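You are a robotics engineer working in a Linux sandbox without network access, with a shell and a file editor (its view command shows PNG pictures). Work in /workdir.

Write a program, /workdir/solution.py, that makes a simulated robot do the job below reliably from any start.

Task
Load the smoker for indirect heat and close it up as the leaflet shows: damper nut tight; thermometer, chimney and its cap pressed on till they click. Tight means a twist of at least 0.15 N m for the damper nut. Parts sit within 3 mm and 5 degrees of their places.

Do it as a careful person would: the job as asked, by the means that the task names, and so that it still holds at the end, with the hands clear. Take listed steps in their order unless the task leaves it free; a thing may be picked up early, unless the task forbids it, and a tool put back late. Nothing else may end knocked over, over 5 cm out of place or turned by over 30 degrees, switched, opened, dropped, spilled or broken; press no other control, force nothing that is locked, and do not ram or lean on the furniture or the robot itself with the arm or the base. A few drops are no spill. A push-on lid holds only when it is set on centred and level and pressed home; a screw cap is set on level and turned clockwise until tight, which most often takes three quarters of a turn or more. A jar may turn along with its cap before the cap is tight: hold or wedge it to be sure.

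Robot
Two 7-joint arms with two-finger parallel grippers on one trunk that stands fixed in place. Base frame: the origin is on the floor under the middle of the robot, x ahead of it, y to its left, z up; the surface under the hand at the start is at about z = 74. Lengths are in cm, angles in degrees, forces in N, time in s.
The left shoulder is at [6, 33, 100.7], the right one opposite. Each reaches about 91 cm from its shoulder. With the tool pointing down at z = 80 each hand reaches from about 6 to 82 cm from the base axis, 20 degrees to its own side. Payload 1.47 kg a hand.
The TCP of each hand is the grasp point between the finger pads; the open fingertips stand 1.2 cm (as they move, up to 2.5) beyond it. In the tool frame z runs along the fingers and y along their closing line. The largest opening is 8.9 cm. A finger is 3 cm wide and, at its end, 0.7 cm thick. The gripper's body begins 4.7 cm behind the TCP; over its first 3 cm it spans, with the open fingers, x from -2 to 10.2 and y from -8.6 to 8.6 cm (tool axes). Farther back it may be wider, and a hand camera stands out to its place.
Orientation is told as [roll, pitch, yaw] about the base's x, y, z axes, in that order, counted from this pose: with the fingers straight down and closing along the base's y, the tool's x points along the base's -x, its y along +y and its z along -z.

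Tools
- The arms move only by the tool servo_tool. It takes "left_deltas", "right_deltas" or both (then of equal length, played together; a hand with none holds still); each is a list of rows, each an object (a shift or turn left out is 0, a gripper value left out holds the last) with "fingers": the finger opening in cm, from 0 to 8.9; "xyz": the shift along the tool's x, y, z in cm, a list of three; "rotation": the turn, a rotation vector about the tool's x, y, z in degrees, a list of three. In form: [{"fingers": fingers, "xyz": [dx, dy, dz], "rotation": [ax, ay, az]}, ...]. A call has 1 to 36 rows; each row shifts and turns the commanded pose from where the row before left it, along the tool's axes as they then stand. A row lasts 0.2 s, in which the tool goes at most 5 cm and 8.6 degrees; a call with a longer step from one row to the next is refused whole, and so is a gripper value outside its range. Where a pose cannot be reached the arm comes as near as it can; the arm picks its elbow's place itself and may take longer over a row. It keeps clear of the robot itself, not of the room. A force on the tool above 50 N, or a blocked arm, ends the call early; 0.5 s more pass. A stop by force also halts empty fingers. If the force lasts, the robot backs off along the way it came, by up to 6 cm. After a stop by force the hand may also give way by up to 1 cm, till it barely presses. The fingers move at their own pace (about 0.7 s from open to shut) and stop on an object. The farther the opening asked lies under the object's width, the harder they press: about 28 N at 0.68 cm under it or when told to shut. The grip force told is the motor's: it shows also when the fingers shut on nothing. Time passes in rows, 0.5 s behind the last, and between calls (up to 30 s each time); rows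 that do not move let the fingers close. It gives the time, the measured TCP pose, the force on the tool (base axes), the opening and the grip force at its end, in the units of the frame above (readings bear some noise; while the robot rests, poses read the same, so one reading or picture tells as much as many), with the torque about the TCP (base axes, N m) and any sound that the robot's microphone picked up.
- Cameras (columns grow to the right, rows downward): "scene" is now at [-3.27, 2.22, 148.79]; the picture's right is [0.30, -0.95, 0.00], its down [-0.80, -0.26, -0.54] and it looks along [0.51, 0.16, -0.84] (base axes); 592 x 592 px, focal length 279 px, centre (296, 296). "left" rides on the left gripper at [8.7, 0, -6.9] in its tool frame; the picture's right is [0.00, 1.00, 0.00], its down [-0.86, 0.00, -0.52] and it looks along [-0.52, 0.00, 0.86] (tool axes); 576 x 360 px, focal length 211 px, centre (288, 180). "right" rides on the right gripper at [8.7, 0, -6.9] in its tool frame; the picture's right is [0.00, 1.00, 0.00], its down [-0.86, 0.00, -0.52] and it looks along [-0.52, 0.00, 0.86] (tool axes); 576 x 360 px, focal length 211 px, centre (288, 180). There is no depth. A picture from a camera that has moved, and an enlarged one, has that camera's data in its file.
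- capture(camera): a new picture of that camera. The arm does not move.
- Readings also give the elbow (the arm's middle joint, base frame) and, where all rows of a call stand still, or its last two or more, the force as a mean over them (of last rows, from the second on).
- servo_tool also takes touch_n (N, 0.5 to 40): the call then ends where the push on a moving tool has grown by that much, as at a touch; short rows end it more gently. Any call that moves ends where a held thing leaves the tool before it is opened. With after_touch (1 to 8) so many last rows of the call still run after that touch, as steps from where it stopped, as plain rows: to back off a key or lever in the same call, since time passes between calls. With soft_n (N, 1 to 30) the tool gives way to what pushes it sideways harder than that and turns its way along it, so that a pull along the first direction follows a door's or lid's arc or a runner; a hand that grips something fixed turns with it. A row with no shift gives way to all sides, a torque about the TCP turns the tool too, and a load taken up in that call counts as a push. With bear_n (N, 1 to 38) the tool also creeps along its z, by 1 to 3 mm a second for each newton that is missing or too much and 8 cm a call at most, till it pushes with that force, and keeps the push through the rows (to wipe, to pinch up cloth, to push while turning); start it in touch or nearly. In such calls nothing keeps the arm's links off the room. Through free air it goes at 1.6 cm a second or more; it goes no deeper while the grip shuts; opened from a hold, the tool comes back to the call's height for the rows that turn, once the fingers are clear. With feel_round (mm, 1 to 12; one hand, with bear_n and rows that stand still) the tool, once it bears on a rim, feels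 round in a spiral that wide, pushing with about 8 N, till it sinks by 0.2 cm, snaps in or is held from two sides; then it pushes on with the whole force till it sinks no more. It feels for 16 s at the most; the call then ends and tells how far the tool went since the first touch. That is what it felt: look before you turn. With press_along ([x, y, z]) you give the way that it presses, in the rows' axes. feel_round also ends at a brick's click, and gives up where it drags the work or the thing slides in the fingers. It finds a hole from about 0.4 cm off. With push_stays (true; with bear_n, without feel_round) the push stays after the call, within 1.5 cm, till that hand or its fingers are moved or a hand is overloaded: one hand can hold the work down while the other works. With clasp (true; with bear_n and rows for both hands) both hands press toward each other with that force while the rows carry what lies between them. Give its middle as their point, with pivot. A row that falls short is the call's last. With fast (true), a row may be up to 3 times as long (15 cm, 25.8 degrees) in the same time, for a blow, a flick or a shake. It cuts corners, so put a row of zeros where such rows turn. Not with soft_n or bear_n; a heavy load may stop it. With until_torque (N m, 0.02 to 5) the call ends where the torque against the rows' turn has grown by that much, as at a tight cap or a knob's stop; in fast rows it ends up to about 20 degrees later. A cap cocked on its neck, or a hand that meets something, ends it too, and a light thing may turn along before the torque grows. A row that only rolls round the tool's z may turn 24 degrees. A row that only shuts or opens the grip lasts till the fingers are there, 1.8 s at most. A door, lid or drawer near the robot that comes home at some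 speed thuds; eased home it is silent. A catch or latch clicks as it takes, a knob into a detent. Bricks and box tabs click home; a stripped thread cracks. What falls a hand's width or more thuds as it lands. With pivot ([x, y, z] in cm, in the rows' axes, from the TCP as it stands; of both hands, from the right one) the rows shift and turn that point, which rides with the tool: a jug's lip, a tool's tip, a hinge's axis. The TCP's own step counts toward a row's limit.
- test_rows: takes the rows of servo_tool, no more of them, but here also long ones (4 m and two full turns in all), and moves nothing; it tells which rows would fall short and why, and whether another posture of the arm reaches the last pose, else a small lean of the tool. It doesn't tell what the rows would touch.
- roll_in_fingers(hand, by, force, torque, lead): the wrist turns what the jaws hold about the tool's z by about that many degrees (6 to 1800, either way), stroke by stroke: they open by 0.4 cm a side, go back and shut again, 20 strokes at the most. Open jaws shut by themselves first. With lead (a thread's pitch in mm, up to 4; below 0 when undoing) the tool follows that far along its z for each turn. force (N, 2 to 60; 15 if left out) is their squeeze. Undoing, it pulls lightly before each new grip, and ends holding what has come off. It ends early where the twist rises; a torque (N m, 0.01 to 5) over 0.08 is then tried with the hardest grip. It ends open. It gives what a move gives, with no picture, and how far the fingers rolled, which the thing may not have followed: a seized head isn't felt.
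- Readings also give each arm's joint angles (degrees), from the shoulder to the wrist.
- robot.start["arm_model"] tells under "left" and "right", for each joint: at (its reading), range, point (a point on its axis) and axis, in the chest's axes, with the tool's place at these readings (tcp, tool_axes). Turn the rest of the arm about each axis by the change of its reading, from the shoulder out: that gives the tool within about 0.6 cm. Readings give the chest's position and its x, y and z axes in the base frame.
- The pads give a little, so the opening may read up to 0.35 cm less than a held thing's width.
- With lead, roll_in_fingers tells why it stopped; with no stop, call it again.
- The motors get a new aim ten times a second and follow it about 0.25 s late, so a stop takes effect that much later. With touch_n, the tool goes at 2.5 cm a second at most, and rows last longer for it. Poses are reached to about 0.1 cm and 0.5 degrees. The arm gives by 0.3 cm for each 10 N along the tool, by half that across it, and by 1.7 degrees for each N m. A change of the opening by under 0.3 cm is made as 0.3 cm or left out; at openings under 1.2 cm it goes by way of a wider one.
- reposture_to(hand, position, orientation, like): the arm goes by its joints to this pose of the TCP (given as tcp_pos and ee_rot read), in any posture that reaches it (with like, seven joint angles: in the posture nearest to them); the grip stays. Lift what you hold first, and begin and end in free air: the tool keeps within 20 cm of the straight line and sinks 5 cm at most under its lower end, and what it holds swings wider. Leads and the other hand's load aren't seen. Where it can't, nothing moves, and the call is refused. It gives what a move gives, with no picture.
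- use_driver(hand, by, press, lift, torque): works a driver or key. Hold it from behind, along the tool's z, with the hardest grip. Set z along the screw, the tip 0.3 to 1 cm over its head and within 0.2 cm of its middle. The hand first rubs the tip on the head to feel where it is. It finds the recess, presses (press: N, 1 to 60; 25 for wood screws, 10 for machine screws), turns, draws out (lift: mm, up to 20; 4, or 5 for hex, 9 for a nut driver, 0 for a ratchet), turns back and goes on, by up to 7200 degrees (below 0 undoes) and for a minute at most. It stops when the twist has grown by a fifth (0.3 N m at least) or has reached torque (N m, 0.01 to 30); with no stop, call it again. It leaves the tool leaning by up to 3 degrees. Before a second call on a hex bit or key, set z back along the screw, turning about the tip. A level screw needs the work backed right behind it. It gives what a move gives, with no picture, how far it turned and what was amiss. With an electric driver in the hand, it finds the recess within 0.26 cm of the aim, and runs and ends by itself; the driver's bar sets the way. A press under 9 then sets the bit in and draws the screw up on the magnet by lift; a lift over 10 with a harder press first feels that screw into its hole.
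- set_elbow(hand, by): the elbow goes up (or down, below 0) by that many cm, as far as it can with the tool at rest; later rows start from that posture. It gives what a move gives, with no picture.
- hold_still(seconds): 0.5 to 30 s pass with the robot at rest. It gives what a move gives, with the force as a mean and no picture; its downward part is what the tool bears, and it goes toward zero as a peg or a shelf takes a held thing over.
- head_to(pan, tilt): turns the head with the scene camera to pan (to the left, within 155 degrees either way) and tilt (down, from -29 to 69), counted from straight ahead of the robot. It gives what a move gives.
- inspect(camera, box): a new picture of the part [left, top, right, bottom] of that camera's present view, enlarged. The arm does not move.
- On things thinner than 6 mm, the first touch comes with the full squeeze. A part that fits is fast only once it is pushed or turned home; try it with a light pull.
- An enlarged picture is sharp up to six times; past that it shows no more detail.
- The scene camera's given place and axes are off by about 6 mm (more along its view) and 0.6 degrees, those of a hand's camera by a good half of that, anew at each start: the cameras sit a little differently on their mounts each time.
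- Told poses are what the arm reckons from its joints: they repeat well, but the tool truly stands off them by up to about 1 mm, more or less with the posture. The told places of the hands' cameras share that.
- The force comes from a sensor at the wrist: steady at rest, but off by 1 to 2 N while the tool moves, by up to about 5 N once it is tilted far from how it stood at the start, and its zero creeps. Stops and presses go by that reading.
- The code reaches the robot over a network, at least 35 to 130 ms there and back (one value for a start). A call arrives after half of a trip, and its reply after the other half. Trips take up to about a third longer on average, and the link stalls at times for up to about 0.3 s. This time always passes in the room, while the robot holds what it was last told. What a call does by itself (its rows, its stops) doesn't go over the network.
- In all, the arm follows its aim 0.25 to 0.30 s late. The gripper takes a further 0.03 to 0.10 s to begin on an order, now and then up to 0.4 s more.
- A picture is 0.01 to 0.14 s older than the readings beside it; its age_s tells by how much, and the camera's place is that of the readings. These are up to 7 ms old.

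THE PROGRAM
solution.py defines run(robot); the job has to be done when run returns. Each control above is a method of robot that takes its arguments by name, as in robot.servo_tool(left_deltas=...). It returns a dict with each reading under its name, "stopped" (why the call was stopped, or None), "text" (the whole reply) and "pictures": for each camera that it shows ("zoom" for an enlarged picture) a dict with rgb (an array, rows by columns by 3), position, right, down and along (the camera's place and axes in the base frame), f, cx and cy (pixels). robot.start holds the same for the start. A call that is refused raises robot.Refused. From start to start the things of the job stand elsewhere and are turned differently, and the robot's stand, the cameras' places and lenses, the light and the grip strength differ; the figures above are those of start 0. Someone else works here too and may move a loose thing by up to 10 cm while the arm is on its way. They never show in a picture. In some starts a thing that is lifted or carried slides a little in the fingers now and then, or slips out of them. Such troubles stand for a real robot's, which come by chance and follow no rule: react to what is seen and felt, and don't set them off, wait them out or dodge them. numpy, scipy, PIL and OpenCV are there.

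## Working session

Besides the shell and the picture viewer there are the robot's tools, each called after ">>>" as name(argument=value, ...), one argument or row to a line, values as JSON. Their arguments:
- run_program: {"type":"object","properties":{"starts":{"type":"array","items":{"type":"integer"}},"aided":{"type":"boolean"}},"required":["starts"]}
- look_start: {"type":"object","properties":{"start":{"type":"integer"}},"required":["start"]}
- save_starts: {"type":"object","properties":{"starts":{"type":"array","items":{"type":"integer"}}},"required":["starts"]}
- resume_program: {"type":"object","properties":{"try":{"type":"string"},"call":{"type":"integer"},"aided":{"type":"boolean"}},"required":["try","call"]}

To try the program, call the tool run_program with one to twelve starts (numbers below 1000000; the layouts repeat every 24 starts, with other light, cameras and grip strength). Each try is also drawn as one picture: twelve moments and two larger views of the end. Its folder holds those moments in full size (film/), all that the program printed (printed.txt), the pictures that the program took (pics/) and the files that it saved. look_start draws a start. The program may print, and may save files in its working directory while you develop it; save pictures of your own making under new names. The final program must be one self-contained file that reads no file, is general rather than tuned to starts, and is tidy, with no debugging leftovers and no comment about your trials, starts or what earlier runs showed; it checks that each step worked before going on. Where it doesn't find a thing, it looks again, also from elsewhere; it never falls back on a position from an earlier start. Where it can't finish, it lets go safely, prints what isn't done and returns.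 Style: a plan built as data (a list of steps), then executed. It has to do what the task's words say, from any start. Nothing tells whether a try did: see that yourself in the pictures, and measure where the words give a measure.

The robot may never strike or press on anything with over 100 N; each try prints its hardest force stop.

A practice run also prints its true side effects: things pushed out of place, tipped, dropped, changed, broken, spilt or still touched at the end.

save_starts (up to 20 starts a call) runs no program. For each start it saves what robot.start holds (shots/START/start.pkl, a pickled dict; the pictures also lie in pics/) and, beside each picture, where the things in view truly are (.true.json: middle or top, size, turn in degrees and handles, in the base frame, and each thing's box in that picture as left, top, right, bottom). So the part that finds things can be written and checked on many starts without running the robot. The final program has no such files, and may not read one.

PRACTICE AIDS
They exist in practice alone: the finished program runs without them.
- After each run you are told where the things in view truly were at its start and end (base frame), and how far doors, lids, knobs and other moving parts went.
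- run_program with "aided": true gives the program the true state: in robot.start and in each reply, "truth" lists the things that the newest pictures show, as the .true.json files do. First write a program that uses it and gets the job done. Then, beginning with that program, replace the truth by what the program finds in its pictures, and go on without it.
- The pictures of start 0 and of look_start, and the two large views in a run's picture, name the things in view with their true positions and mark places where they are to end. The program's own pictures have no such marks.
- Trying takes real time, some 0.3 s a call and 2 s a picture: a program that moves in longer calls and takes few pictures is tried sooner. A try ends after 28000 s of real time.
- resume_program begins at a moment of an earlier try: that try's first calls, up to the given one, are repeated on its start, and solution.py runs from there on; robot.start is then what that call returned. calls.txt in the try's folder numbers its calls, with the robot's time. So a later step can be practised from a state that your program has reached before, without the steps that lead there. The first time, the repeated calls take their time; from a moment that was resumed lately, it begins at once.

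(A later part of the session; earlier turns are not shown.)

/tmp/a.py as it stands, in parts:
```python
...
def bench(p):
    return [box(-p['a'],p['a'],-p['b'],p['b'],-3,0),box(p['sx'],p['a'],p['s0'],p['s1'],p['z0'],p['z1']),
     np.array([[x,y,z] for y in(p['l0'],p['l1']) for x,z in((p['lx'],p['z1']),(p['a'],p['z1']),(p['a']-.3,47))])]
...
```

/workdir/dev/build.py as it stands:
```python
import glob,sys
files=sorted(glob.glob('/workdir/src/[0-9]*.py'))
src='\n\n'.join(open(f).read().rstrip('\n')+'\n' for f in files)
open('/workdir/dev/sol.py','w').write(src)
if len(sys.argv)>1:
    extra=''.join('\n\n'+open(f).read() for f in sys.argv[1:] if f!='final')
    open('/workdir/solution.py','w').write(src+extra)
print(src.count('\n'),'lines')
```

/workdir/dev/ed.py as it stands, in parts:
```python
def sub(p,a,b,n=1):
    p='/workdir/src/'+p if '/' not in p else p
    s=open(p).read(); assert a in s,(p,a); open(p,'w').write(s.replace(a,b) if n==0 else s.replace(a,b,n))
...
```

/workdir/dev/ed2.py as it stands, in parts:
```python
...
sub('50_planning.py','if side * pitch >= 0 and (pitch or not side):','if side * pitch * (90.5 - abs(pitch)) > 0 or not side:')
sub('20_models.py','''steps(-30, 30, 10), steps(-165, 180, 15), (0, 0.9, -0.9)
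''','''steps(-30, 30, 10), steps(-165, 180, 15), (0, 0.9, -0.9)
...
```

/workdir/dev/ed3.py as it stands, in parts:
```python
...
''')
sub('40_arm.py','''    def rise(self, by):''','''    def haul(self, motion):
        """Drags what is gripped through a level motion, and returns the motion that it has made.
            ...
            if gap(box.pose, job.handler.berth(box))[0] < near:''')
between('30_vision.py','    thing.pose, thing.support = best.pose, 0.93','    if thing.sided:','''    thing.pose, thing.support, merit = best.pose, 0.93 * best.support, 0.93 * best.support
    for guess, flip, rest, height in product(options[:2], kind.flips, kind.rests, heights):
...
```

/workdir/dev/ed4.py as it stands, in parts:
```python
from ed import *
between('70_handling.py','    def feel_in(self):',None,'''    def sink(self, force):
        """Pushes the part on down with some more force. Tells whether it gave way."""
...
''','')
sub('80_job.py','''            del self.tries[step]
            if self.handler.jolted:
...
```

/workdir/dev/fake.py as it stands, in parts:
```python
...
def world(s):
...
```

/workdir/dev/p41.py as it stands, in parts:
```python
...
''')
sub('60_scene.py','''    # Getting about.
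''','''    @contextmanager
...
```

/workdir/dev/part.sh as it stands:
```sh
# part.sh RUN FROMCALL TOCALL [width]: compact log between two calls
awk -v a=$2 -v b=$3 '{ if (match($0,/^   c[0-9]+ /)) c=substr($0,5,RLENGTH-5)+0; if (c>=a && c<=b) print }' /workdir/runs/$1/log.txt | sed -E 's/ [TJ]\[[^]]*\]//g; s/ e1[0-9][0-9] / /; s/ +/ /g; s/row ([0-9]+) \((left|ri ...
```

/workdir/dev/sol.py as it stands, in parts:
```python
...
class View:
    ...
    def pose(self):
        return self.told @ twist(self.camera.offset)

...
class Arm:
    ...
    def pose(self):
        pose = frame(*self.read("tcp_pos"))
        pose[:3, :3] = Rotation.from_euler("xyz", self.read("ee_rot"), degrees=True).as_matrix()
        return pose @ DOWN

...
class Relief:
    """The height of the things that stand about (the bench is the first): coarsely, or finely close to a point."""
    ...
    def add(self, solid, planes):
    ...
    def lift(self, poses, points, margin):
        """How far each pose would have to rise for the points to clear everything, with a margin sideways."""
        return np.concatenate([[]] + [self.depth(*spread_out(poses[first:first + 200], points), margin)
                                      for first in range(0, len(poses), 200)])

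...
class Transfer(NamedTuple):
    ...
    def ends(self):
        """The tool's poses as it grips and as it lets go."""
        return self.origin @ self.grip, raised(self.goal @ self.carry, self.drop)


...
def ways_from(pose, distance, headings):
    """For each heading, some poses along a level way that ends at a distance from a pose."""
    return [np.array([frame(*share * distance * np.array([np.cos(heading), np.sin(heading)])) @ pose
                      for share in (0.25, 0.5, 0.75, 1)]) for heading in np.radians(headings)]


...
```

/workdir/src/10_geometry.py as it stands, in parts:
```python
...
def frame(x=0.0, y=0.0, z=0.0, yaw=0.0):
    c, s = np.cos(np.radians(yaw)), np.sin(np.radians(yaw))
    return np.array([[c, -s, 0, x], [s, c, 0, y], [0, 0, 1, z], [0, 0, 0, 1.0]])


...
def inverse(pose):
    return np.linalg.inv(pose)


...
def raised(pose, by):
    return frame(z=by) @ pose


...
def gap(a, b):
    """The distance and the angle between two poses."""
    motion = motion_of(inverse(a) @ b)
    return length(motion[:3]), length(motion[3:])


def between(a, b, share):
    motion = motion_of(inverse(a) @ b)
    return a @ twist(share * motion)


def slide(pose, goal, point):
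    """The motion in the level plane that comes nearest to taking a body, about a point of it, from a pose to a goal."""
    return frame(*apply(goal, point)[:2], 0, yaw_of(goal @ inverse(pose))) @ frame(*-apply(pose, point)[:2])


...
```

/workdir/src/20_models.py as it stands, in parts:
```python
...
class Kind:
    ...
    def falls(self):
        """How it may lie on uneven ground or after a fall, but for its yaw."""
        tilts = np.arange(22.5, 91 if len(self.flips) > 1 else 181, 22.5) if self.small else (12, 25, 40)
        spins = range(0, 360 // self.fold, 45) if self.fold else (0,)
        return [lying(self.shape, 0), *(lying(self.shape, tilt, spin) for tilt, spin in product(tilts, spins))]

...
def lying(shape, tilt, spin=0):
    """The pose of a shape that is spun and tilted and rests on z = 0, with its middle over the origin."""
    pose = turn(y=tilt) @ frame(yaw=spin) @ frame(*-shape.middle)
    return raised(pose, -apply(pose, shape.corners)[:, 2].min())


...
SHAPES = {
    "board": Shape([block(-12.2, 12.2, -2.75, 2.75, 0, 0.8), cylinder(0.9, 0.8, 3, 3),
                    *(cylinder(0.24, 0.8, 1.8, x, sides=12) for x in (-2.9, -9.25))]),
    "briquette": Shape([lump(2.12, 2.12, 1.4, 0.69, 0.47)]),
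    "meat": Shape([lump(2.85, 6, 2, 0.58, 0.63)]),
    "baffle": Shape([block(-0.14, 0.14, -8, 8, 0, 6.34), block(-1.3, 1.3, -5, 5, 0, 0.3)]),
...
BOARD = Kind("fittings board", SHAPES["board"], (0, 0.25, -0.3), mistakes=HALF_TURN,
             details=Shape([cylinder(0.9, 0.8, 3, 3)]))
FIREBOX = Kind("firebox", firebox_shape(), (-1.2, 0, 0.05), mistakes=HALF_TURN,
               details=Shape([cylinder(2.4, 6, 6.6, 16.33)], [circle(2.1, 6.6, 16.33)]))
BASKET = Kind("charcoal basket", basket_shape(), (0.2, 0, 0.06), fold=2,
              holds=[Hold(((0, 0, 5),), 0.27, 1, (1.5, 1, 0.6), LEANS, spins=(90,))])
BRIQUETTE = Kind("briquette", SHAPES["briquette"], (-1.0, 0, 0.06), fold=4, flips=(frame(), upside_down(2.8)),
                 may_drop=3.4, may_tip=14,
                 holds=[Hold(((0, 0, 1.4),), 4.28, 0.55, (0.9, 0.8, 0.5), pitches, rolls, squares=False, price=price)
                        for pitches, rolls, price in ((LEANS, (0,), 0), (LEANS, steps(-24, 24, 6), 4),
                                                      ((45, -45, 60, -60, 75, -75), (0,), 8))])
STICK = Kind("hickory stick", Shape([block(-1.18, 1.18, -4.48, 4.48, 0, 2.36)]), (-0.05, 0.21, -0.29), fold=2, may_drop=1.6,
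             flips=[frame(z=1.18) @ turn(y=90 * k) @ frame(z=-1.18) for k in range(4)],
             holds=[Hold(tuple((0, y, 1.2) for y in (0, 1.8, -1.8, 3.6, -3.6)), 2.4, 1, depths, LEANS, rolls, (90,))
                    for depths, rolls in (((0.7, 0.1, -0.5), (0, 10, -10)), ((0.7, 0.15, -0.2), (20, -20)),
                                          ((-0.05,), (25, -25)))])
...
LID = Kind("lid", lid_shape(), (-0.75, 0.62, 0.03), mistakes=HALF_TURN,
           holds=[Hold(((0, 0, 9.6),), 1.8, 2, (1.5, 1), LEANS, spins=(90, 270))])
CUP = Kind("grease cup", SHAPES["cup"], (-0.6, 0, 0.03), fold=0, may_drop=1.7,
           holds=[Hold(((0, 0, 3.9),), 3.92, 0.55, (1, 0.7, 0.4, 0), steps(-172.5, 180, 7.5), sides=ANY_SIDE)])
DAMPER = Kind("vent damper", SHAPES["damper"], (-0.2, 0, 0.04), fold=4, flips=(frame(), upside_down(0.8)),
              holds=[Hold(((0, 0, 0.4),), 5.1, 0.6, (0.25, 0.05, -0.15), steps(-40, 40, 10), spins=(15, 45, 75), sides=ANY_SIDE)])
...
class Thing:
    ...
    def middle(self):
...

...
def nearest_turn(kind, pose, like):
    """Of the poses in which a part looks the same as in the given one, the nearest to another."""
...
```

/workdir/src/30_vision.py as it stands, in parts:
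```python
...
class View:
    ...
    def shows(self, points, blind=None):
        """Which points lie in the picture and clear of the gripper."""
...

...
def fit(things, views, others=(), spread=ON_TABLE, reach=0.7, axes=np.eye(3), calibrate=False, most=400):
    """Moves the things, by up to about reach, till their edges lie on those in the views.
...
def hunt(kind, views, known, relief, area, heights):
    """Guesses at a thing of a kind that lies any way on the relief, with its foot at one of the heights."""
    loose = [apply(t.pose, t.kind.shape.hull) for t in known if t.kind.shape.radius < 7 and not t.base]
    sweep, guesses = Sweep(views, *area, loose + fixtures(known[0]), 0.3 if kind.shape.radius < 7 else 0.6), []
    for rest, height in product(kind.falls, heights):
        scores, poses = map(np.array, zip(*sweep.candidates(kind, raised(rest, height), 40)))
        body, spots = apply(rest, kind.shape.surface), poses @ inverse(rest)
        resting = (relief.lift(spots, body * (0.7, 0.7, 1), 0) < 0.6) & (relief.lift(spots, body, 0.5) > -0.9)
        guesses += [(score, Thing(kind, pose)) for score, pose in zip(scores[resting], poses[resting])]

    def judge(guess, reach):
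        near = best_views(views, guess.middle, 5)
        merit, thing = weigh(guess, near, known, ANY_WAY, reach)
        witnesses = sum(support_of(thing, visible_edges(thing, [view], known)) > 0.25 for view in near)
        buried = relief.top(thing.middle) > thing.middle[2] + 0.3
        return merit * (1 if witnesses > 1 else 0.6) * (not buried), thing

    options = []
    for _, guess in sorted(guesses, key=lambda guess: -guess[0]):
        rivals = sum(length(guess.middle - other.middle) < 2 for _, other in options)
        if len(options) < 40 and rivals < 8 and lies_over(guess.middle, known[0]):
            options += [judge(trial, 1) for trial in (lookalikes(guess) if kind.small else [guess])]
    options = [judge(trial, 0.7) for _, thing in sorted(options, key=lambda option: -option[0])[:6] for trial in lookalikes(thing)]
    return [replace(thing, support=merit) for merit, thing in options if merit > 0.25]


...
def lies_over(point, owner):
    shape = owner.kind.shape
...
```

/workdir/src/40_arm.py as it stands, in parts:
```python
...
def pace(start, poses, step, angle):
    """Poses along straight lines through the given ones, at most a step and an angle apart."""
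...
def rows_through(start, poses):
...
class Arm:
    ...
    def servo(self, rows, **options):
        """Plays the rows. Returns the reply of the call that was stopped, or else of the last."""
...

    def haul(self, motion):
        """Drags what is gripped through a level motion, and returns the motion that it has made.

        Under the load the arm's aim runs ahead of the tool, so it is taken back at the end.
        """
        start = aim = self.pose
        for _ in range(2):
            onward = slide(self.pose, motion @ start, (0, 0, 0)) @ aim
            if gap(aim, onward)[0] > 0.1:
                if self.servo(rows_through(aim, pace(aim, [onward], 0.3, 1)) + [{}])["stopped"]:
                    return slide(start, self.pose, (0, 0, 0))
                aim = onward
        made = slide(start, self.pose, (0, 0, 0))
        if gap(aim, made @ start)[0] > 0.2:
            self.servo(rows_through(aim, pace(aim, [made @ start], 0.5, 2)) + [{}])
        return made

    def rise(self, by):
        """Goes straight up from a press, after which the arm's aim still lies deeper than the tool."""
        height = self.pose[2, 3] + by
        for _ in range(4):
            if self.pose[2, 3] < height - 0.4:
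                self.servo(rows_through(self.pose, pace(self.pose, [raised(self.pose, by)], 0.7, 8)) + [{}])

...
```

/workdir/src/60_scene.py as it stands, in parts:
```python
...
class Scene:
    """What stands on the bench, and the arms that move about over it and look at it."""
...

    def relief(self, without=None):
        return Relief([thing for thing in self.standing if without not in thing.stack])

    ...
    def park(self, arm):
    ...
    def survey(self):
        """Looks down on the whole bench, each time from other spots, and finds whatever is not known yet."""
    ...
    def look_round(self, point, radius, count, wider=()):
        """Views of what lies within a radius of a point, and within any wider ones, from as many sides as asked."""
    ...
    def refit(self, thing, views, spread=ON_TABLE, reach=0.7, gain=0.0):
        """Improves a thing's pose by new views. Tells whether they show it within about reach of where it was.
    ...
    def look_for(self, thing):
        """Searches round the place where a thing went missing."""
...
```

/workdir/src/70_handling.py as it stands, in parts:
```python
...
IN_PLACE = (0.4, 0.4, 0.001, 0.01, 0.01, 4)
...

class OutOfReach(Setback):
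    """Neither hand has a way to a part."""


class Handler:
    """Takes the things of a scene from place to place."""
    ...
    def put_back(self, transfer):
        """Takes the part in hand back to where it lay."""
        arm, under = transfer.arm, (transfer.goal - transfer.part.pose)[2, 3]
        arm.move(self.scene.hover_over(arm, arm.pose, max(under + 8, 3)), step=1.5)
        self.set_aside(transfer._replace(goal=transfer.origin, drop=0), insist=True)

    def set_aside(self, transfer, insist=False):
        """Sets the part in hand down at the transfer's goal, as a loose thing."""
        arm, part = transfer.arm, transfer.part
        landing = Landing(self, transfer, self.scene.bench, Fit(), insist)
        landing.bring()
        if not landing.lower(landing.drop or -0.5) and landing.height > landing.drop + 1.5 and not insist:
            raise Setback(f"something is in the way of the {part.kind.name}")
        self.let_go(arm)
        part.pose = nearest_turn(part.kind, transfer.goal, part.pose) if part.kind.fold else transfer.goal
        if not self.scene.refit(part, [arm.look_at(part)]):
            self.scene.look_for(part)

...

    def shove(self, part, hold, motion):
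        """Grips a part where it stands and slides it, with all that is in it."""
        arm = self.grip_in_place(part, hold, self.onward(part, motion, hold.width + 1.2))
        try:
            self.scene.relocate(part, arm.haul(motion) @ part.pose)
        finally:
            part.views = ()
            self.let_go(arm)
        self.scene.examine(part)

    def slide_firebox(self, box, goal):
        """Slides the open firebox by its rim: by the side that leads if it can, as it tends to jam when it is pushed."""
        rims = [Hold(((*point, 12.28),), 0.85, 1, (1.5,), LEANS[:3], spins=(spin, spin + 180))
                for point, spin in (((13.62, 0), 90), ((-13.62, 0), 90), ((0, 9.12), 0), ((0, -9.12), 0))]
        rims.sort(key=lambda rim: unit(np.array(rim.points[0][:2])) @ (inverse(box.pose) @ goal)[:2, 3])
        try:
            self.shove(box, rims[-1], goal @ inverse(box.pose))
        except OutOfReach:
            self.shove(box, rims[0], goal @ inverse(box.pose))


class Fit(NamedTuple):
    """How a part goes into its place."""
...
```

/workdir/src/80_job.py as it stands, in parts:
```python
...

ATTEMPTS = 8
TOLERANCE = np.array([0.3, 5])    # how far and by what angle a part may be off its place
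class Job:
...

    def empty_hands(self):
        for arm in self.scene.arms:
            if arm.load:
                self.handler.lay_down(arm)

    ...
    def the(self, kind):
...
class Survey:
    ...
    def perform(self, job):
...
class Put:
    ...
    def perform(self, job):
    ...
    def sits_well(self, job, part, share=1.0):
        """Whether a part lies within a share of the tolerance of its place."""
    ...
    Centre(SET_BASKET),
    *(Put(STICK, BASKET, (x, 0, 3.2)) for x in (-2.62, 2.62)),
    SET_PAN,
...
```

```bash
cd /workdir; sh dev/part.sh 035_start14 776 858 220 | grep "^ c.*g2[0-9]\|SLIDE\|refit.*\(firebox\|basket\|pan\|baffle\)\|==\|Trying\|TRUTH moved \(smoker\|charcoal basket\)" | cut -c1-200 | head -50; sh dev/part.sh 035_start1 909 935 240 | grep -v refit | cut -c1-240 | head -24
```

```text
 c783 1186s l 2 p[69.24,13.16,87.28] r[0.2,9.7,91.4] F[1.6,0.1,-0.2] w0.86 g28.2 
 TRUTH moved smoker firebox [60.2 10.4 80.1] -> [62.9 10.2 80.1] tilt 0 call 784
 TRUTH moved charcoal basket [60.4 19.9 79.9] -> [63.2 19.6 79.9] tilt 0 call 784
 c784 1189s l 14 p[72.01,12.79,87.25] r[1.9,9.7,91.0] F[-25.2,3.2,6.3] w0.82 g27.9 
 TRUTH moved smoker firebox [62.9 10.2 80.1] -> [63.2 10.2 80.5] tilt 3 call 785
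 TRUTH moved charcoal basket [63.2 19.6 79.9] -> [63.5 19.6 80.2] tilt 3 call 785
 c785 1191s l 5 p[72.56,12.8,87.2] r[3.0,9.7,91.3] F[-36.6,3.0,7.7] w0.86 g27.8 
 TRUTH moved smoker firebox [63.2 10.2 80.5] -> [62.9 10.2 80.1] tilt 0 call 786
 TRUTH moved charcoal basket [63.5 19.6 80.2] -> [63.2 19.6 79.9] tilt 0 call 786
 c786 1192s l 4 p[72.0,12.78,87.25] r[1.5,9.8,90.9] F[-15.7,3.8,4.9] w0.82 g27.9 
 refit v213,214 firebox s0.58 n2 at[62.85 10.13 81.44] yaw -89.2 tilt 0.0 d[-0.63 0.04 0. ] | truth d[-0.05 -0.07 0.09] yaw -89.0 tilt 0
SLIDE firebox [ 1.02 -0.01]
 c800 1215s l 2 p[71.98,12.8,87.29] r[0.2,9.9,90.8] F[2.6,-0.2,-0.4] w0.86 g27.9 
 c801 1217s l 5 p[72.01,12.78,87.28] r[1.8,9.8,90.8] F[-26.1,6.1,7.4] w0.82 g27.4 
 TRUTH moved smoker firebox [62.9 10.2 80.1] -> [63.3 10.3 80.4] tilt 2 call 802
 TRUTH moved charcoal basket [63.2 19.6 79.9] -> [63.6 19.7 80.2] tilt 2 call 802
 c802 1218s l 5 p[72.62,12.78,87.25] r[2.7,9.7,90.7] F[-37.0,7.0,9.3] w0.86 g28.1 
 TRUTH moved smoker firebox [63.3 10.3 80.4] -> [63. 10.3 80.1] tilt 0 call 803
 TRUTH moved charcoal basket [63.6 19.7 80.2] -> [63.4 19.7 79.9] tilt 0 call 803
 c803 1220s l 4 p[72.17,12.76,87.26] r[1.3,9.8,90.4] F[-8.6,1.7,2.9] w0.82 g28.1 
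 refit v215,216 firebox s0.60 n2 at[63.01 10.17 81.44] yaw -89.6 tilt 0.0 d[-0.46 -0.03 0. ] | truth d[ 0.01 -0.13 0.09] yaw -90.0 tilt 0
SLIDE firebox [ 0.84 -0.01]
 c817 1243s l 2 p[72.15,12.76,87.33] r[0.0,9.9,90.4] F[0.6,-0.1,-0.4] w0.86 g28.5 
 c818 1244s l 4 p[72.19,12.76,87.33] r[1.3,9.8,90.4] F[-21.8,4.8,5.4] w0.82 g27.7 
 c819 1246s l 4 p[72.5,12.78,87.3] r[2.4,9.8,90.6] F[-36.8,7.3,9.4] w0.82 g28.0 
 c820 1247s l 4 p[72.17,12.77,87.31] r[1.0,9.9,90.3] F[-9.5,1.9,2.5] w0.82 g27.9 
 refit v217,218 firebox s0.58 n2 at[63. 10.18 81.44] yaw -89.7 tilt 0.0 d[-0.36 -0.04 0. ] | truth d[-0.1 -0.12 0.09] yaw -90.0 tilt 0
Trying to push the firebox back: it does not slide.
== step 23 push the firebox back call 829 t 1260.5 real 1856
SLIDE firebox [ 0.86 -0.02]
 c837 1273s l 2 p[72.17,12.66,87.27] r[0.6,10.0,90.3] F[0.7,-0.1,0.0] w0.86 g27.8 
 c838 1275s l 4 p[72.21,12.66,87.27] r[1.9,10.0,90.4] F[-21.9,4.3,5.9] w0.82 g27.5 
 TRUTH moved smoker firebox [63. 10.3 80.1] -> [63.6 10.3 80.1] tilt 0 call 839
 TRUTH moved charcoal basket [63.4 19.7 79.9] -> [64.2 19.7 79.9] tilt 0 call 839
 c839 1276s l 4 p[72.82,12.52,87.24] r[2.2,10.0,89.7] F[-27.6,5.0,7.0] w0.82 g28.0 
 c840 1278s l 4 p[72.77,12.52,87.23] r[0.7,10.1,89.4] F[0.4,-1.2,0.4] w0.82 g28.1 
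 refit v219,220 firebox s0.58 n2 at[63.61 10.2 81.44] yaw -90.6 tilt 0.0 d[0. 0.01 0. ] | truth d[ 0.01 -0.1 0.09] yaw -91.0 tilt 0
 refit v221,222,223 charcoal basket s0.62 n3 at[64.14 19.57 79.86] yaw -91.0 tilt 0.0 d[ 0.42 -0.11 0. ] | truth d[-0.06 -0.13 -0.04] yaw 89.0 tilt 0
 refit v221,222,223 drip pan s0.70 n3 at[63.94 5.36 78.99] yaw -90.4 tilt 0.0 d[ 0.47 0.01 -0. ] | truth d[-0.16 -0.04 -0.01] yaw -90.0 tilt 0
 refit v221,222,223 heat baffle s0.77 n3 at[63.72 12.54 80.07] yaw -90.8 tilt 0.0 d[0. 0. 0.] | truth d[-0.28 -0.06 -0.03] yaw 89.0 tilt 0
== step 1 put the charcoal basket in its place call 858 t 1304.0 real 1919
 c935 1382s r 30 p[25.82,-51.89,109.81] r[0.1,0.2,-100.2] F[0.4,-1.1,1.1] w4.88 g0.1 
```

```bash
cd /workdir; for r in "1 667 700" "21 593 630" "14 107 150"; do set -- $r; echo "### $1"; sh dev/part.sh 035_start$1 $2 $3 200 | grep "^ c.*g2[0-9]\|SLIDE\|TRUTH moved \(smoker\|charcoal basket\|drip\|heat\|pepp\|cooking\)" | cut -c1-150|head -22; done; grep -n "== step 29" -A14 runs/035_start1/log.txt | sed -E 's/ [TJ]\[[^]]*\]//g' | cut -c1-260 | head -34
```

```text
### 1
SLIDE firebox [-4. 0.]
 c682 894s l 2 p[46.67,17.43,87.24] r[-0.1,0.2,88.6] F[-0.3,-0.6,0.6] w0.85 g28.0 
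 TRUTH moved smoker firebox [55.7 14.7 80.1] -> [52.8 14.9 80.1] tilt 0 call 683
 TRUTH moved charcoal basket [56. 24.3 79.9] -> [53.2 24.4 79.9] tilt 0 call 683
 TRUTH moved heat baffle [55.8 17.2 80.1] -> [53.1 17.2 80.1] tilt 0 call 683
 TRUTH moved drip pan [55.8 10. 79. ] -> [53.3 10.2 79. ] tilt 0 call 683
 TRUTH moved cooking grate [55.7 17.1 85.7] -> [52.9 17.3 85.7] tilt 0 call 683
 TRUTH moved peppered brisket piece [55.6 9.9 86.3] -> [53. 10.2 86.3] tilt 0 call 683
 c683 897s l 15 p[43.69,17.46,87.39] r[-1.8,0.4,89.1] F[24.9,-0.4,-3.4] w0.81 g28.0 
 TRUTH moved smoker firebox [52.8 14.9 80.1] -> [51.9 14.9 80.1] tilt 0 call 684
 TRUTH moved charcoal basket [53.2 24.4 79.9] -> [52.4 24.4 79.9] tilt 0 call 684
 TRUTH moved heat baffle [53.1 17.2 80.1] -> [52.3 17.3 80.1] tilt 0 call 684
 TRUTH moved drip pan [53.3 10.2 79. ] -> [52.6 10.2 79. ] tilt 0 call 684
 TRUTH moved cooking grate [52.9 17.3 85.7] -> [52.1 17.3 85.7] tilt 0 call 684
 TRUTH moved peppered brisket piece [53. 10.2 86.3] -> [52.2 10.3 86.3] tilt 0 call 684
 c684 899s l 5 p[42.79,17.45,87.45] r[-1.9,0.5,89.2] F[28.0,0.5,-9.3] w0.81 g27.7 
 c685 900s l 4 p[42.83,17.45,87.45] r[-0.6,0.3,89.2] F[1.4,1.6,3.3] w0.85 g27.9 
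### 21
SLIDE firebox [-4. 0.]
 c614 831s r 2 p[41.4,2.91,87.28] r[0.5,0.0,-89.9] F[1.3,-0.3,0.1] w0.82 g27.9 
 TRUTH moved smoker firebox [50.5 0.6 80.1] -> [48. 0.3 80.1] tilt 0 call 615
 TRUTH moved charcoal basket [50.4 10.1 79.9] -> [48.3 9.8 79.9] tilt 0 call 615
 TRUTH moved heat baffle [50.4 3. 80.1] -> [48.1 2.7 80.1] tilt 0 call 615
 TRUTH moved drip pan [50.5 -4.1 79. ] -> [48.4 -4.3 79. ] tilt 0 call 615
 TRUTH moved cooking grate [50.5 2.9 85.7] -> [48.2 2.7 85.7] tilt 0 call 615
 TRUTH moved peppered brisket piece [50.4 -4.2 86.3] -> [48.2 -4.2 86.3] tilt 0 call 615
 c615 835s r 15 p[38.89,2.59,87.46] r[2.1,0.4,-90.3] F[26.7,1.3,0.1] w0.79 g27.7 
 TRUTH moved smoker firebox [48. 0.3 80.1] -> [46.7 0.3 80.1] tilt 0 call 616
 TRUTH moved charcoal basket [48.3 9.8 79.9] -> [47.2 9.7 79.9] tilt 0 call 616
 TRUTH moved heat baffle [48.1 2.7 80.1] -> [46.9 2.7 80.1] tilt 0 call 616
 TRUTH moved drip pan [48.4 -4.3 79. ] -> [47.2 -4.4 79. ] tilt 0 call 616
 TRUTH moved cooking grate [48.2 2.7 85.7] -> [46.8 2.7 85.7] tilt 0 call 616
 TRUTH moved peppered brisket piece [48.2 -4.2 86.3] -> [46.9 -4.1 86.3] tilt 0 call 616
 c616 837s r 7 p[37.54,2.67,87.54] r[2.2,0.3,-91.1] F[27.6,-4.5,-2.5] w0.79 g28.4 
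 c617 838s r 5 p[37.57,2.67,87.54] r[1.2,0.1,-91.1] F[2.2,-1.4,3.6] w0.79 g28.5 
### 14
 c119 214s l 2 p[55.13,-5.26,77.49] r[-0.1,20.1,-75.3] F[0.4,0.2,0.3] w2.42 g24.7 
 c121 215s l 3 p[55.11,-5.29,78.48] r[-0.1,20.1,-75.3] F[0.2,-0.1,-0.3] w2.42 g24.2 
 c122 216s l 3 p[55.14,-5.31,81.48] r[-0.1,20.1,-75.3] F[0.0,0.1,-0.5] w2.42 g25.0 
 c125 222s l 27 p[42.68,41.56,82.57] r[-0.1,20.1,-89.9] F[0.2,0.2,-0.2] w2.42 g24.7 
 c127 224s l 2 p[42.57,41.61,82.56] r[-0.1,20.1,-89.9] F[0.1,0.2,-0.2] w2.42 g25.2 
 c128 225s l 2 p[42.46,41.62,82.55] r[-0.1,20.1,-89.9] F[0.2,0.2,-0.3] w2.42 g24.7 
 c129 230s l 26 {'touch_n': 3} p[42.49,41.7,78.49] r[-0.1,20.1,-89.9] F[0.2,0.1,-0.3] w2.42 g23.6 
 c130 233s l 10 {'touch_n': 3} p[42.47,41.66,77.47] r[-0.1,20.1,-89.9] F[-0.1,0.3,0.3] w2.42 g24.3 row 9: TOUCH 
SLIDE firebox [-4. 0.]
 c142 250s l 2 p[58.72,12.3,87.29] r[0.5,0.0,-89.2] F[-2.0,0.2,0.3] w0.82 g27.8 
 TRUTH moved smoker firebox [67.9 10.2 80.1] -> [64.8 10.2 80.1] tilt 0 call 143
 TRUTH moved charcoal basket [67.8 19.7 79.9] -> [65.2 19.8 79.9] tilt 0 call 143
 c143 254s l 15 p[55.58,12.44,87.37] r[1.9,0.0,-89.3] F[21.2,0.1,-1.1] w0.82 g27.8 
 TRUTH moved smoker firebox [64.8 10.2 80.1] -> [64. 10.2 80.1] tilt 0 call 144
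 TRUTH moved charcoal basket [65.2 19.8 79.9] -> [64.4 19.8 79.9] tilt 0 call 144
 c144 255s l 4 p[54.8,12.4,87.42] r[2.0,0.0,-89.1] F[22.3,1.4,0.1] w0.82 g27.1 
 c145 256s l 3 p[54.84,12.4,87.42] r[0.9,0.0,-89.1] F[-2.0,1.4,3.6] w0.82 g28.0 
822:== step 29 press the thermometer home call 909 t 1372.6 real 2162
823-   test: right hand would fall short: row 3, 4, 5, 6 (row 3: joint 1 at its end (1 is at the shoulder); short by 0.5 cm and 6.0 degrees; another posture of the arm reaches the last pose)
824-   test: right hand would fall short: row 3, 4, 5, 6 (row 3: joint 1 at its end (1 is at the shoulder); short by 0.5 cm and 6.0 degrees; another posture of the arm reaches the last pose)
825-   test: right hand would fall short: row 3, 4, 5, 6 (row 3: joint 1 at its end (1 is at the shoulder); short by 0.4 cm and 9.0 degrees; another posture of the arm reaches the last pose)
826-   test: right hand would fall short: row 3, 4, 5, 6 (row 3: joint 1 at its end (1 is at the shoulder); short by 0.4 cm and 9.0 degrees; another posture of the arm reaches the last pose)
827-   test: right hand would fall short: row 3, 4, 5, 6 (row 3: joint 1 at its end (1 is at the shoulder); short by 0.4 cm and 9.0 degrees; another posture of the arm reaches the last pose)
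828-   test: right hand would fall short: row 3, 4, 5, 6 (row 3: joint 1 at its end (1 is at the shoulder); short by 0.4 cm and 9.0 degrees; another posture of the arm reaches the last pose)
829-   test: right hand would fall short: row 3, 4, 5, 6, 7, 8 (row 3: joint 1 at its end (1 is at the shoulder); short by 0.2 cm and 5.0 degrees; another posture of the arm reaches the last pose)
830-   test: right hand would fall short: row 3, 4, 5, 6, 7, 8 (row 3: joint 1 at its end (1 is at the shoulder); short by 0.2 cm and 5.0 degrees; another posture of the arm reaches the last pose)
831-   test: right hand would fall short: row 3, 4, 5, 6, 7, 8 (row 3: joint 1 at its end (1 is at the shoulder); short by 0.2 cm and 5.0 degrees; another posture of the arm reaches the last pose)
832-   test: right hand would fall short: row 3, 4, 5, 6, 7, 8 (row 3: joint 1 at its end (1 is at the shoulder); short by 0.2 cm and 5.0 degrees; another posture of the arm reaches the last pose)
833-   test: right hand would fall short: row 4, 5, 6, 7, 8, 9, 10 (row 4: joint 1 at its end (1 is at the shoulder); short by 0.2 cm and 7.0 degrees; another posture of the arm reaches the last pose)
834-   test: right hand would fall short: row 4, 5, 6, 7, 8, 9, 10 (row 4: joint 1 at its end (1 is at the shoulder); short by 0.2 cm and 7.0 degrees; another posture of the arm reaches the last pose)
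835-Trying to press the thermometer home: no hand can get at the thermometer.
836:== step 29 press the thermometer home call 921 t 1372.6 real 2165
837-   test: right hand would fall short: row 3, 4, 5, 6 (row 3: joint 1 at its end (1 is at the shoulder); short by 0.5 cm and 6.0 degrees; another posture of the arm reaches the last pose)
838-   test: right hand would fall short: row 3, 4, 5, 6 (row 3: joint 1 at its end (1 is at the shoulder); short by 0.5 cm and 6.0 degrees; another posture of the arm reaches the last pose)
839-   test: right hand would fall short: row 3, 4, 5, 6 (row 3: joint 1 at its end (1 is at the shoulder); short by 0.4 cm and 9.0 degrees; another posture of the arm reaches the last pose)
840-   test: right hand would fall short: row 3, 4, 5, 6 (row 3: joint 1 at its end (1 is at the shoulder); short by 0.4 cm and 9.0 degrees; another posture of the arm reaches the last pose)
841-   test: right hand would fall short: row 3, 4, 5, 6 (row 3: joint 1 at its end (1 is at the shoulder); short by 0.4 cm and 9.0 degrees; another posture of the arm reaches the last pose)
842-   test: right hand would fall short: row 3, 4, 5, 6 (row 3: joint 1 at its end (1 is at the shoulder); short by 0.4 cm and 9.0 degrees; another posture of the arm reaches the last pose)
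843-   test: right hand would fall short: row 3, 4, 5, 6, 7, 8 (row 3: joint 1 at its end (1 is at the shoulder); short by 0.2 cm and 5.0 degrees; another posture of the arm reaches the last pose)
844-   test: right hand would fall short: row 3, 4, 5, 6, 7, 8 (row 3: joint 1 at its end (1 is at the shoulder); short by 0.2 cm and 5.0 degrees; another posture of the arm reaches the last pose)
845-   test: right hand would fall short: row 3, 4, 5, 6, 7, 8 (row 3: joint 1 at its end (1 is at the shoulder); short by 0.2 cm and 5.0 degrees; another posture of the arm reaches the last pose)
846-   test: right hand would fall short: row 3, 4, 5, 6, 7, 8 (row 3: joint 1 at its end (1 is at the shoulder); short by 0.2 cm and 5.0 degrees; another posture of the arm reaches the last pose)
847-   test: right hand would fall short: row 4, 5, 6, 7, 8, 9, 10 (row 4: joint 1 at its end (1 is at the shoulder); short by 0.2 cm and 7.0 degrees; another posture of the arm reaches the last pose)
848-   test: right hand would fall short: row 4, 5, 6, 7, 8, 9, 10 (row 4: joint 1 at its end (1 is at the shoulder); short by 0.2 cm and 7.0 degrees; another posture of the arm reaches the last pose)
849-Trying to press the thermometer home: no hand can get at the thermometer.
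850:== step 29 press the thermometer home call 933 t 1372.6 real 2169
851-   c935 1382s r 30  p[25.82,-51.89,109.81] r[0.1,0.2,-100.2] F[0.4,-1.1,1.1] w4.88 g0.1 e103  
852-   c936 1385s r reposture_to {'position': [26.0,-52.0,110.0],'orientation': [0.0,0.0,-99.99999999999999],'like': [10,-50,-30,127,-23,97,-95]} p[25.97,-52.01,109.99] r[-0.1,-0.2,-99.8] F[0.3,-1.1,1.2] w4.88 g0.2 e123  
853-   c938 1389s l 16  p[40.59,25.89,102.62] r[-0.1,31.1,95.0] F[-0.2,0.0,1.3] w8.88 g0.1 e129  
854-   c942 1392s l 15  p[40.79,53.89,102.6] r[0.0,31.1,95.0] F[0.0,-0.3,1.3] w8.88 g0.1 e130  
855-   c946 1395s l 11  p[25.98,52.03,109.95] r[0.0,0.2,99.9] F[0.1,-0.1,1.3] w8.88 g0.1 e125  
```

```bash
cd /workdir/dev; cp -r ../src snap/src_c16; cat > p1.py <<'E'
from ed import *
between('80_job.py','ATTEMPTS = 8','    def empty_hands(self):','''ATTEMPTS = 6                      # at any one step
PATIENCE = 3000                   # seconds, after which no step is taken again
TOLERANCE = np.array([0.3, 5])    # how far and by what angle a part may be off its place


class Job:
    """Works through a plan. A step is taken again if it suffers a setback, or if its part has left its place."""

    def __init__(self, robot, plan):
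        self.plan = plan
        self.scene = Scene(robot, [FIREBOX, BOARD] + [step.part for step in plan if isinstance(step, Put)])
        self.handler = Handler(self.scene)
        self.done = {}            # the thing that each finished step has dealt with
        self.tries = Counter()    # since a step was last finished
        self.begun = set()
        self.shaken = False       # whether a fall may have shifted what is in place

    @property
    def left(self):
        return [step for step in self.plan if step not in self.done]

    def worth_trying(self, step):
        return self.tries[step] < ATTEMPTS and (step not in self.begun or self.scene.readings["time_s"] < PATIENCE)

    def work(self):
        while self.left and self.worth_trying(self.left[0]):
            self.attempt(self.left[0])
            self.done = {step: part for step, part in self.done.items() if not part or part.base}

    def attempt(self, step):
        self.tries[step] += 1
        self.begun.add(step)
        try:
            self.empty_hands()
            for arm in self.scene.arms:
                if self.tries[step] > 1 and arm.awkward:
                    self.scene.park(arm)
            if self.tries[step] % 3 == 0:
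                self.scene.survey()
            self.done[step] = step.perform(self)
            del self.tries[step]
            if self.shaken and not self.the(LID).base:
                self.review()
        except Exception as setback:
            self.shaken |= isinstance(setback, Lost)
            print(f"Trying to {step}: {setback}.")

    def review(self):
        """Looks whether a fall has left some other part out of its place."""
        scene, self.shaken = self.scene, False
        views = scene.look_round(self.the(FIREBOX).middle, 15, 3)
        for step, part in self.done.items():
            if isinstance(step, Put) and not scene.covered(part) and scene.shows(views, part):
                part.views = ()
                if not scene.refit(part, views, IN_PLACE, gain=0.15) and not step.fit.entry:
                    scene.look_for(part)
                elif not step.sits_well(self, part, 1.2 if part.kind is BRIQUETTE else 0.9):
                    part.base = None

''')
sub('60_scene.py','''    def relief(self, without=None):''','''    def covered(self, thing):
        """Whether something has been put in place over a thing."""
        return any(other.base and other not in thing.stack and other.middle[2] > thing.middle[2] + 0.5
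                   and (lies_over(other.middle, thing) or lies_over(thing.middle, other)) for other in self.things)

    def relief(self, without=None):''')
sub('80_job.py','Put(STICK, BASKET, (x, 0, 3.2)) for','Put(STICK, BASKET, (x, 0, 3.2), Fit(slack=1.2)) for')
sub('70_handling.py','''        """Takes the part in hand back to where it lay."""''','''        """Takes the part in hand back to where it lay, with the tool as it was when it gripped."""''')
sub('70_handling.py','transfer._replace(goal=transfer.origin, drop=0), insist=True','transfer._replace(goal=transfer.ends[0] @ inverse(transfer.carry), drop=0), insist=True')
sub('70_handling.py','''        part.pose = nearest_turn(part.kind, transfer.goal, part.pose) if part.kind.fold else transfer.goal
''','''        rest = transfer.origin if insist else transfer.goal
        part.pose = nearest_turn(part.kind, rest, part.pose) if part.kind.fold else rest
''')
sub('20_models.py','''fold=0, may_drop=1.7,
''','''fold=0, may_drop=1.7,
           rests=(frame(), lying(SHAPES["cup"], 80), lying(SHAPES["cup"], 102)),
''')
sub('20_models.py','''        return [lying(self.shape, 0), *(lying''','''        return [*self.rests[1:], lying(self.shape, 0), *(lying''')
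sub('30_vision.py','for merit, thing in options if merit > 0.25]','for merit, thing in options if merit > 0.18]')
between('40_arm.py','    def haul(self, motion):','    def rise(self, by):','''    def haul(self, motion, lift=0.0):
        """Drags what is gripped through a level motion, a little lifted, and returns the motion that it has made.

        Under the load the arm's aim runs ahead of the tool, so it is taken back at the end.
        """
        start, aim = self.pose, raised(self.pose, lift)
        if lift:
            self.servo(rows_through(start, pace(start, [aim], 0.2, 1)) + [{}])
        for _ in range(2):
            onward = slide(self.pose, motion @ start, (0, 0, 0)) @ aim
            if gap(aim, onward)[0] > 0.1:
                if self.servo(rows_through(aim, pace(aim, [onward], 0.3, 1)) + [{}])["stopped"]:
                    return slide(start, self.pose, (0, 0, 0))
                aim = onward
        made = slide(start, self.pose, (0, 0, 0))
        if gap(aim, made @ start)[0] > 0.2:
            self.servo(rows_through(aim, pace(aim, [made @ start], 0.2, 2)) + [{}])
        return made

''')
sub('70_handling.py','def shove(self, part, hold, motion):','def shove(self, part, hold, motion, lift=0.0):')
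sub('70_handling.py','arm.haul(motion) @','arm.haul(motion, lift) @')
sub('70_handling.py','self.shove(box, rims[-1], goal @ inverse(box.pose))','self.shove(box, rims[-1], goal @ inverse(box.pose), RIM_LIFT)')
sub('70_handling.py','''

class OutOfReach''','''RIM_LIFT = 0.9                    # the firebox judders, and shakes its load out of place, unless it is slid on its hind feet


class OutOfReach''')
E
python p1.py; grep -n "RIM_LIFT =" -B2 ../src/70_handling.py; grep -n "def slide" -A8 ../src/10_geometry.py; sed -n 25,47p ../src/20_models.py; grep -n "def firebox_shape" -A16 ../src/20_models.py; cat dry.sh; ls *.py | tr '\n' ' '
```

```text
9-TIGHT = 7                         # the cost from which a way is worth easing
10-LEEWAY = 4                        # how far the firebox may be left from where it stood
11:RIM_LIFT = 0.9                    # the firebox judders, and shakes its load out of place, unless it is slid on its hind feet
67:def slide(pose, goal, point):
68-    """The motion in the level plane that comes nearest to taking a body, about a point of it, from a pose to a goal."""
69-    return frame(*apply(goal, point)[:2], 0, yaw_of(goal @ inverse(pose))) @ frame(*-apply(pose, point)[:2])
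70-
71-
72-def spread_out(poses, points):
73-    """The points as they stand at each of the poses, as arrays of x, y and z."""
74-    return np.moveaxis(poses[:, :3, :3].astype(np.float32) @ points.T.astype(np.float32)
75-                       + poses[:, :3, 3:].astype(np.float32), 1, 0)
    tone: tuple = (0, 0, 0)       # log brightness, log red/green and log blue/green against the bench
    fold: int = 1                 # how often it looks the same in one turn about z; 0 if it is round
    flips: tuple = (np.eye(4),)   # other turns that leave it looking the same
    rests: tuple = (np.eye(4),)   # how it may lie on a level surface, upright first
    mistakes: tuple = (np.eye(4),)    # poses that a first search may take for its own
    details: Shape = None         # the features that tell those apart
    hollow: Shape = None          # what stands in the gripper's way, where that is less than the shape
    holds: tuple = ()
    may_drop: float = 0.0         # how far over its place it may be let go if the fingers find no room
    may_tip: float = 0.0          # and by what angle off level
    straddle: float = 0.0         # the opening of the fingertips that touch its top

    @cached_property
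    def symmetries(self):
        turns = self.fold or 24
        return np.array([flip @ frame(yaw=360 * k / turns) for flip in self.flips for k in range(turns)])

    @cached_property
    def falls(self):
        """How it may lie on uneven ground or after a fall, but for its yaw."""
        tilts = np.arange(22.5, 91 if len(self.flips) > 1 else 181, 22.5) if self.small else (12, 25, 40)
        spins = range(0, 360 // self.fold, 45) if self.fold else (0,)
        return [*self.rests[1:], lying(self.shape, 0), *(lying(self.shape, tilt, spin) for tilt, spin in product(tilts, spins))]
68:def firebox_shape():
69-    lip = walls([(13.5 + out, 9 + out, z)
70-                 for out, z in ((0.55, 11.3), (0.55, 12.28), (0.35, 12.28), (0.13, 11.75), (0.13, 11.3))])
71-    body = walls([(13.5 - t, 9 - t, z) for t in (0, 0.3) for z in (2.6, 11.47)])
72-    rails = [block(-11, 11, 8.1 * s, 8.7 * s, 9.4, 9.77) for s in BOTH]
73-    guide = (0.2, 2.9), (0.62, 2.9), (0.62, 9.3), (0.42, 9.3), (0.2, 8.6)
74-    guides = [np.array([[x * t, y * s, z] for y in (7.4, 8.7) for x, z in guide]) for s in BOTH for t in BOTH]
75-    floor, ring = block(-13.2, 13.2, -8.7, 8.7, 2.6, 2.9), cylinder(2.4, 6, 6.6, 16.33)
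76-    return Shape(lip + body + rails + guides + [floor, ring], [circle(2.1, 6.6, 16.33)], spacing=0.4)
77-
78-
79-def lid_shape():
80-    body = np.vstack([oblong(13.5, 9, 0), oblong(13.5, 9, 1.2), oblong(12.37, 7.85, 6.17)])
81-    stud, socket = cylinder(0.25, 6.17, 8.3, -7.5, 0, 16), cylinder(0.86, 6.17, 8.17, 6.6, -4.2)
82-    collar, handle = cylinder(1.55, 6.17, 7.55, 8.8, 4), block(-0.87, 0.87, -4.92, 4.92, 8.8, 10.3)
83-    marks = vent_holes(-7.5, 6.17) + [circle(0.25, 8.17, 6.6, -4.2, 12), circle(1.3, 7.55, 8.8, 4)]
84-    return Shape([body, stud, socket, collar, handle], marks)
# dry.sh [seed] [layouts]
cd /workdir; python dev/build.py >/dev/null; cd dev; export OMP_NUM_THREADS=1; S=${1:+:$1}; L=${2:-$(seq 0 23)}
for l in $L; do echo $l$S; done | xargs -P2 -n1 python dry.py 2>&1 | sort -n
b1.py b2.py base0.py best.py build.py drops.py dry.py e1.py e2.py e3.py e4.py e5.py e6.py e7.py e8.py e_.py ed.py ed1.py ed2.py ed3.py ed4.py ev1.py ev2.py fake.py fit.py fk.py geo.py h1.py h2.py h3.py h4.py hook.py j7.py leaf.py leaf2.py leaf3.py leaf4.py leaf5.py m_box.py m_lid.py m_rest.py mont.py off.py p1.py p2.py p3.py p4.py p40.py p41.py p42.py p43.py p44.py p5.py p6.py plan_view.py slides.py smalltruth.py sol.py t1.py t2.py t3.py t4.py t5.py t6.py t7.py t8.py tune.py v2.py vm.py vv.py x0.py x1.py x2.py x3.py x4.py x5.py x6.py x7.py 
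```

```bash
cd /workdir/dev; python build.py; cat dry.py; cat > t2.py <<'E'
from fake import *
for s in range(24):
    j=world(s); sc=j.scene; box=[t for t in sc.things if t.kind is FIREBOX][0]
    fp=box.kind.shape.surface*(1,1,0)+(0,0,.1); R=Relief([t for t in sc.things if t is not box and t.kind is not BASKET])
    free=[max([0]+[d for d in (1,2,3,4,5,6) if R.lift(ways_from(box.pose,d,[h])[0],fp,0.7).max()<=0]) for h in (180,0)]
    print(s,box.pose[:2,3],round(sc.bench.pose[0,3]),free,end=' | ')
E
python t2.py
```

```text
2687 lines
"""whole job on a kinematic fake robot, no vision. dry.py [-v] layout[:seed] ..."""
from fake import *
import io,contextlib,traceback
V='-v' in sys.argv
class G: width=0; log=[]
def servo_tool(s,**k):
    if k.get('touch_n')==2.5: return {**s.read(),'stopped':'touch'}
    for h in HANDS:
        for row in k.get(h+'_deltas',[]):
            s.rows+=1; s.P[h]=s.P[h]@twist(np.r_[row.get('xyz',[0,0,0]),row.get('rotation',[0,0,0])])
            if 'fingers' in row: s.w[h]=max(row['fingers'],G.width)
    return {**s.read(),'heard':'snap' if k.get('bear_n',0)>10 else None}
Fake.servo_tool=servo_tool
Fake.roll_in_fingers=lambda s,**k:{**s.read(),'stopped':'torque asked for'}
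Arm.look=lambda *a,**k:None
def refit(s,t,*a,**k): t.support=1; t.views=(1,); return True
Scene.refit=refit; Scene.survey=lambda *a:None; sol.trace_of=lambda *a:None
Scene.examine=lambda s,t:(s.look_round(t.middle,t.kind.shape.radius+3*t.kind.small,2+t.kind.small),setattr(t,'views',(1,)))
Handler.check_load=lambda *a:None; Landing.sight=lambda s:None
def wrap(cls,name,before=None,after=None):
    f=getattr(cls,name)
    def g(*a,**k):
        if before: before(*a,**k)
        r=f(*a,**k)
        if after: after(r,*a,**k)
        return r
    setattr(cls,name,g)
def short(k): return k.name.split()[-1][:5]
def desc(x): return f"{short(x.part.kind)} {x.arm.name[0]} c{x.cost:.1f}"+(f' d{x.drop:.1f}' if x.drop else '')+f' t{tilt_of(x.origin@x.grip@DOWN):.0f}/{tilt_of(x.goal@x.carry@DOWN):.0f}'+(f' tip{tilt_of(x.goal):.0f}' if tilt_of(x.goal)>1 else '')
def onpick(s,x):
    G.width=x.hold.width
    if V or x.cost>(19 if x.part.kind is BRIQUETTE else 7): G.log.append(desc(x))
wrap(Handler,'pick',onpick,lambda *a:setattr(G,'width',0))
wrap(Handler,'grip_in_place',lambda s,p,h,*a:setattr(G,'width',h.width),lambda *a:setattr(G,'width',0))
wrap(Handler,'set_aside',lambda s,x,**k:(x.cost>4.6 or x.part.kind not in(CAP,PIPE)) and G.log.append('STAGE '+desc(x)))
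wrap(Handler,'slide_firebox',lambda s,b,g:G.log.append(f'SLIDE {(g-b.pose)[:2,3].round(1)} at {len(G.job.done)}'))
wrap(Handler,'reach',None,lambda r,s,p,g,c,o,*a:(tilt_of(r[1]@DOWN)>(15 if p.kind is BRIQUETTE else 1)) and G.log.append(f'reach {short(p.kind)} o{o} t{tilt_of(r[1]@DOWN):.0f}'))
_verify=Put.verify
def verify(step,job,part,arm,*a):
    if part.kind is BRIQUETTE:
        part.base=job.the(step.onto)
        try: job.handler.drag(part,step.seat(job,part))
        except Setback as e: G.log.append(str(e))
    return _verify(step,job,part,arm,*a)
Put.verify=verify
def gauge(s,arm):
    G.n=getattr(G,'n',0)+1
    return 0.88 if G.n%2 else 0.76
TryOn.gauge=gauge
def shuffle(job,seed):
    """moves loose things about a little, as other layouts might"""
    rng=np.random.default_rng(seed); T=job.scene.inventory; B=T[0].pose
    for t in T[1:]:
        if t.kind is BOARD: continue
        for _ in range(20):
            big=t.kind is FIREBOX; m=frame(*t.middle[:2]); new=frame(*rng.uniform(-1,1,2)*(0.5 if big else 5))@m@frame(yaw=rng.uniform(-1,1)*(12 if big else 180 if t.kind.small else 30))@inverse(m)@t.pose
            c=apply(inverse(B)@new,t.kind.shape.hull)
            rel=Relief([o for o in T if o is not t],new[:3,3])
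            if np.abs(c[:,0]).max()<31 and np.abs(c[:,1]).max()<47 and not ((c[:,0]>21.9)&(np.abs(c[:,1])<22.4)).any() and c[:,2].min()<.1 and rel.lift(new[None],t.kind.shape.surface,1.5)[0]<.05: t.pose=new; break
if __name__=='__main__':
  sol.ATTEMPTS=2
  for arg in [a for a in sys.argv[1:] if a!='-v']:
    s,*seed=map(int,arg.split(':')); job=G.job=world(s); G.log=[]; G.width=0; t0=time.time(); out=io.StringIO()
    if seed: shuffle(job,seed[0])
    with contextlib.redirect_stdout(out): job.work(); job.retire()
    bad=[l for l in out.getvalue().split('\n') if l and 'degrees off' not in l and 'cm into the' not in l and 'upside down' not in l]
    print(arg,f'{time.time()-t0:.0f}s rows {job.scene.arms[0].robot.rows}','; '.join(G.log+bad),'LEFT %d %s'%(len(job.left),[t.middle.round() for t in job.scene.inventory if t.kind is job.left[0].part][:1]) if job.left else '',flush=True)
0 [50.5  13.01] 56 [1, 1] | 1 [55.78 17.2 ] 62 [1, 2] | 2 [57.15 18.96] 61 [1, 6] | 3 [50.52  3.03] 56 [1, 2] | 4 [55.84 12.39] 51 [1, 6] | 5 [50.54 12.98] 57 [1, 1] | 6 [45.18 18.09] 51 [1, 1] | 7 [60.98 11.17] 56 [3, 6] | 8 [50.48 18.  ] 56 [2, 1] | 9 [55.47 13.02] 61 [1, 5] | 10 [50.51 13.02] 56 [1, 5] | 11 [50.47  2.98] 56 [1, 2] | 12 [56.76  9.16] 62 [2, 4] | 13 [47.64  8.62] 52 [2, 4] | 14 [67.85 12.42] 67 [2, 2] | 15 [45.51  7.91] 52 [1, 1] | 16 [52.46 17.54] 57 [1, 2] | 17 [50.59 17.21] 56 [1, 3] | 18 [55.47  7.95] 62 [1, 4] | 19 [61.29  1.12] 56 [2, 6] | 20 [56.49  2.42] 61 [1, 2] | 21 [50.49  2.94] 56 [1, 1] | 22 [50.87  2.37] 57 [1, 1] | 23 [47.55 20.06] 52 [1, 6] | 
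```

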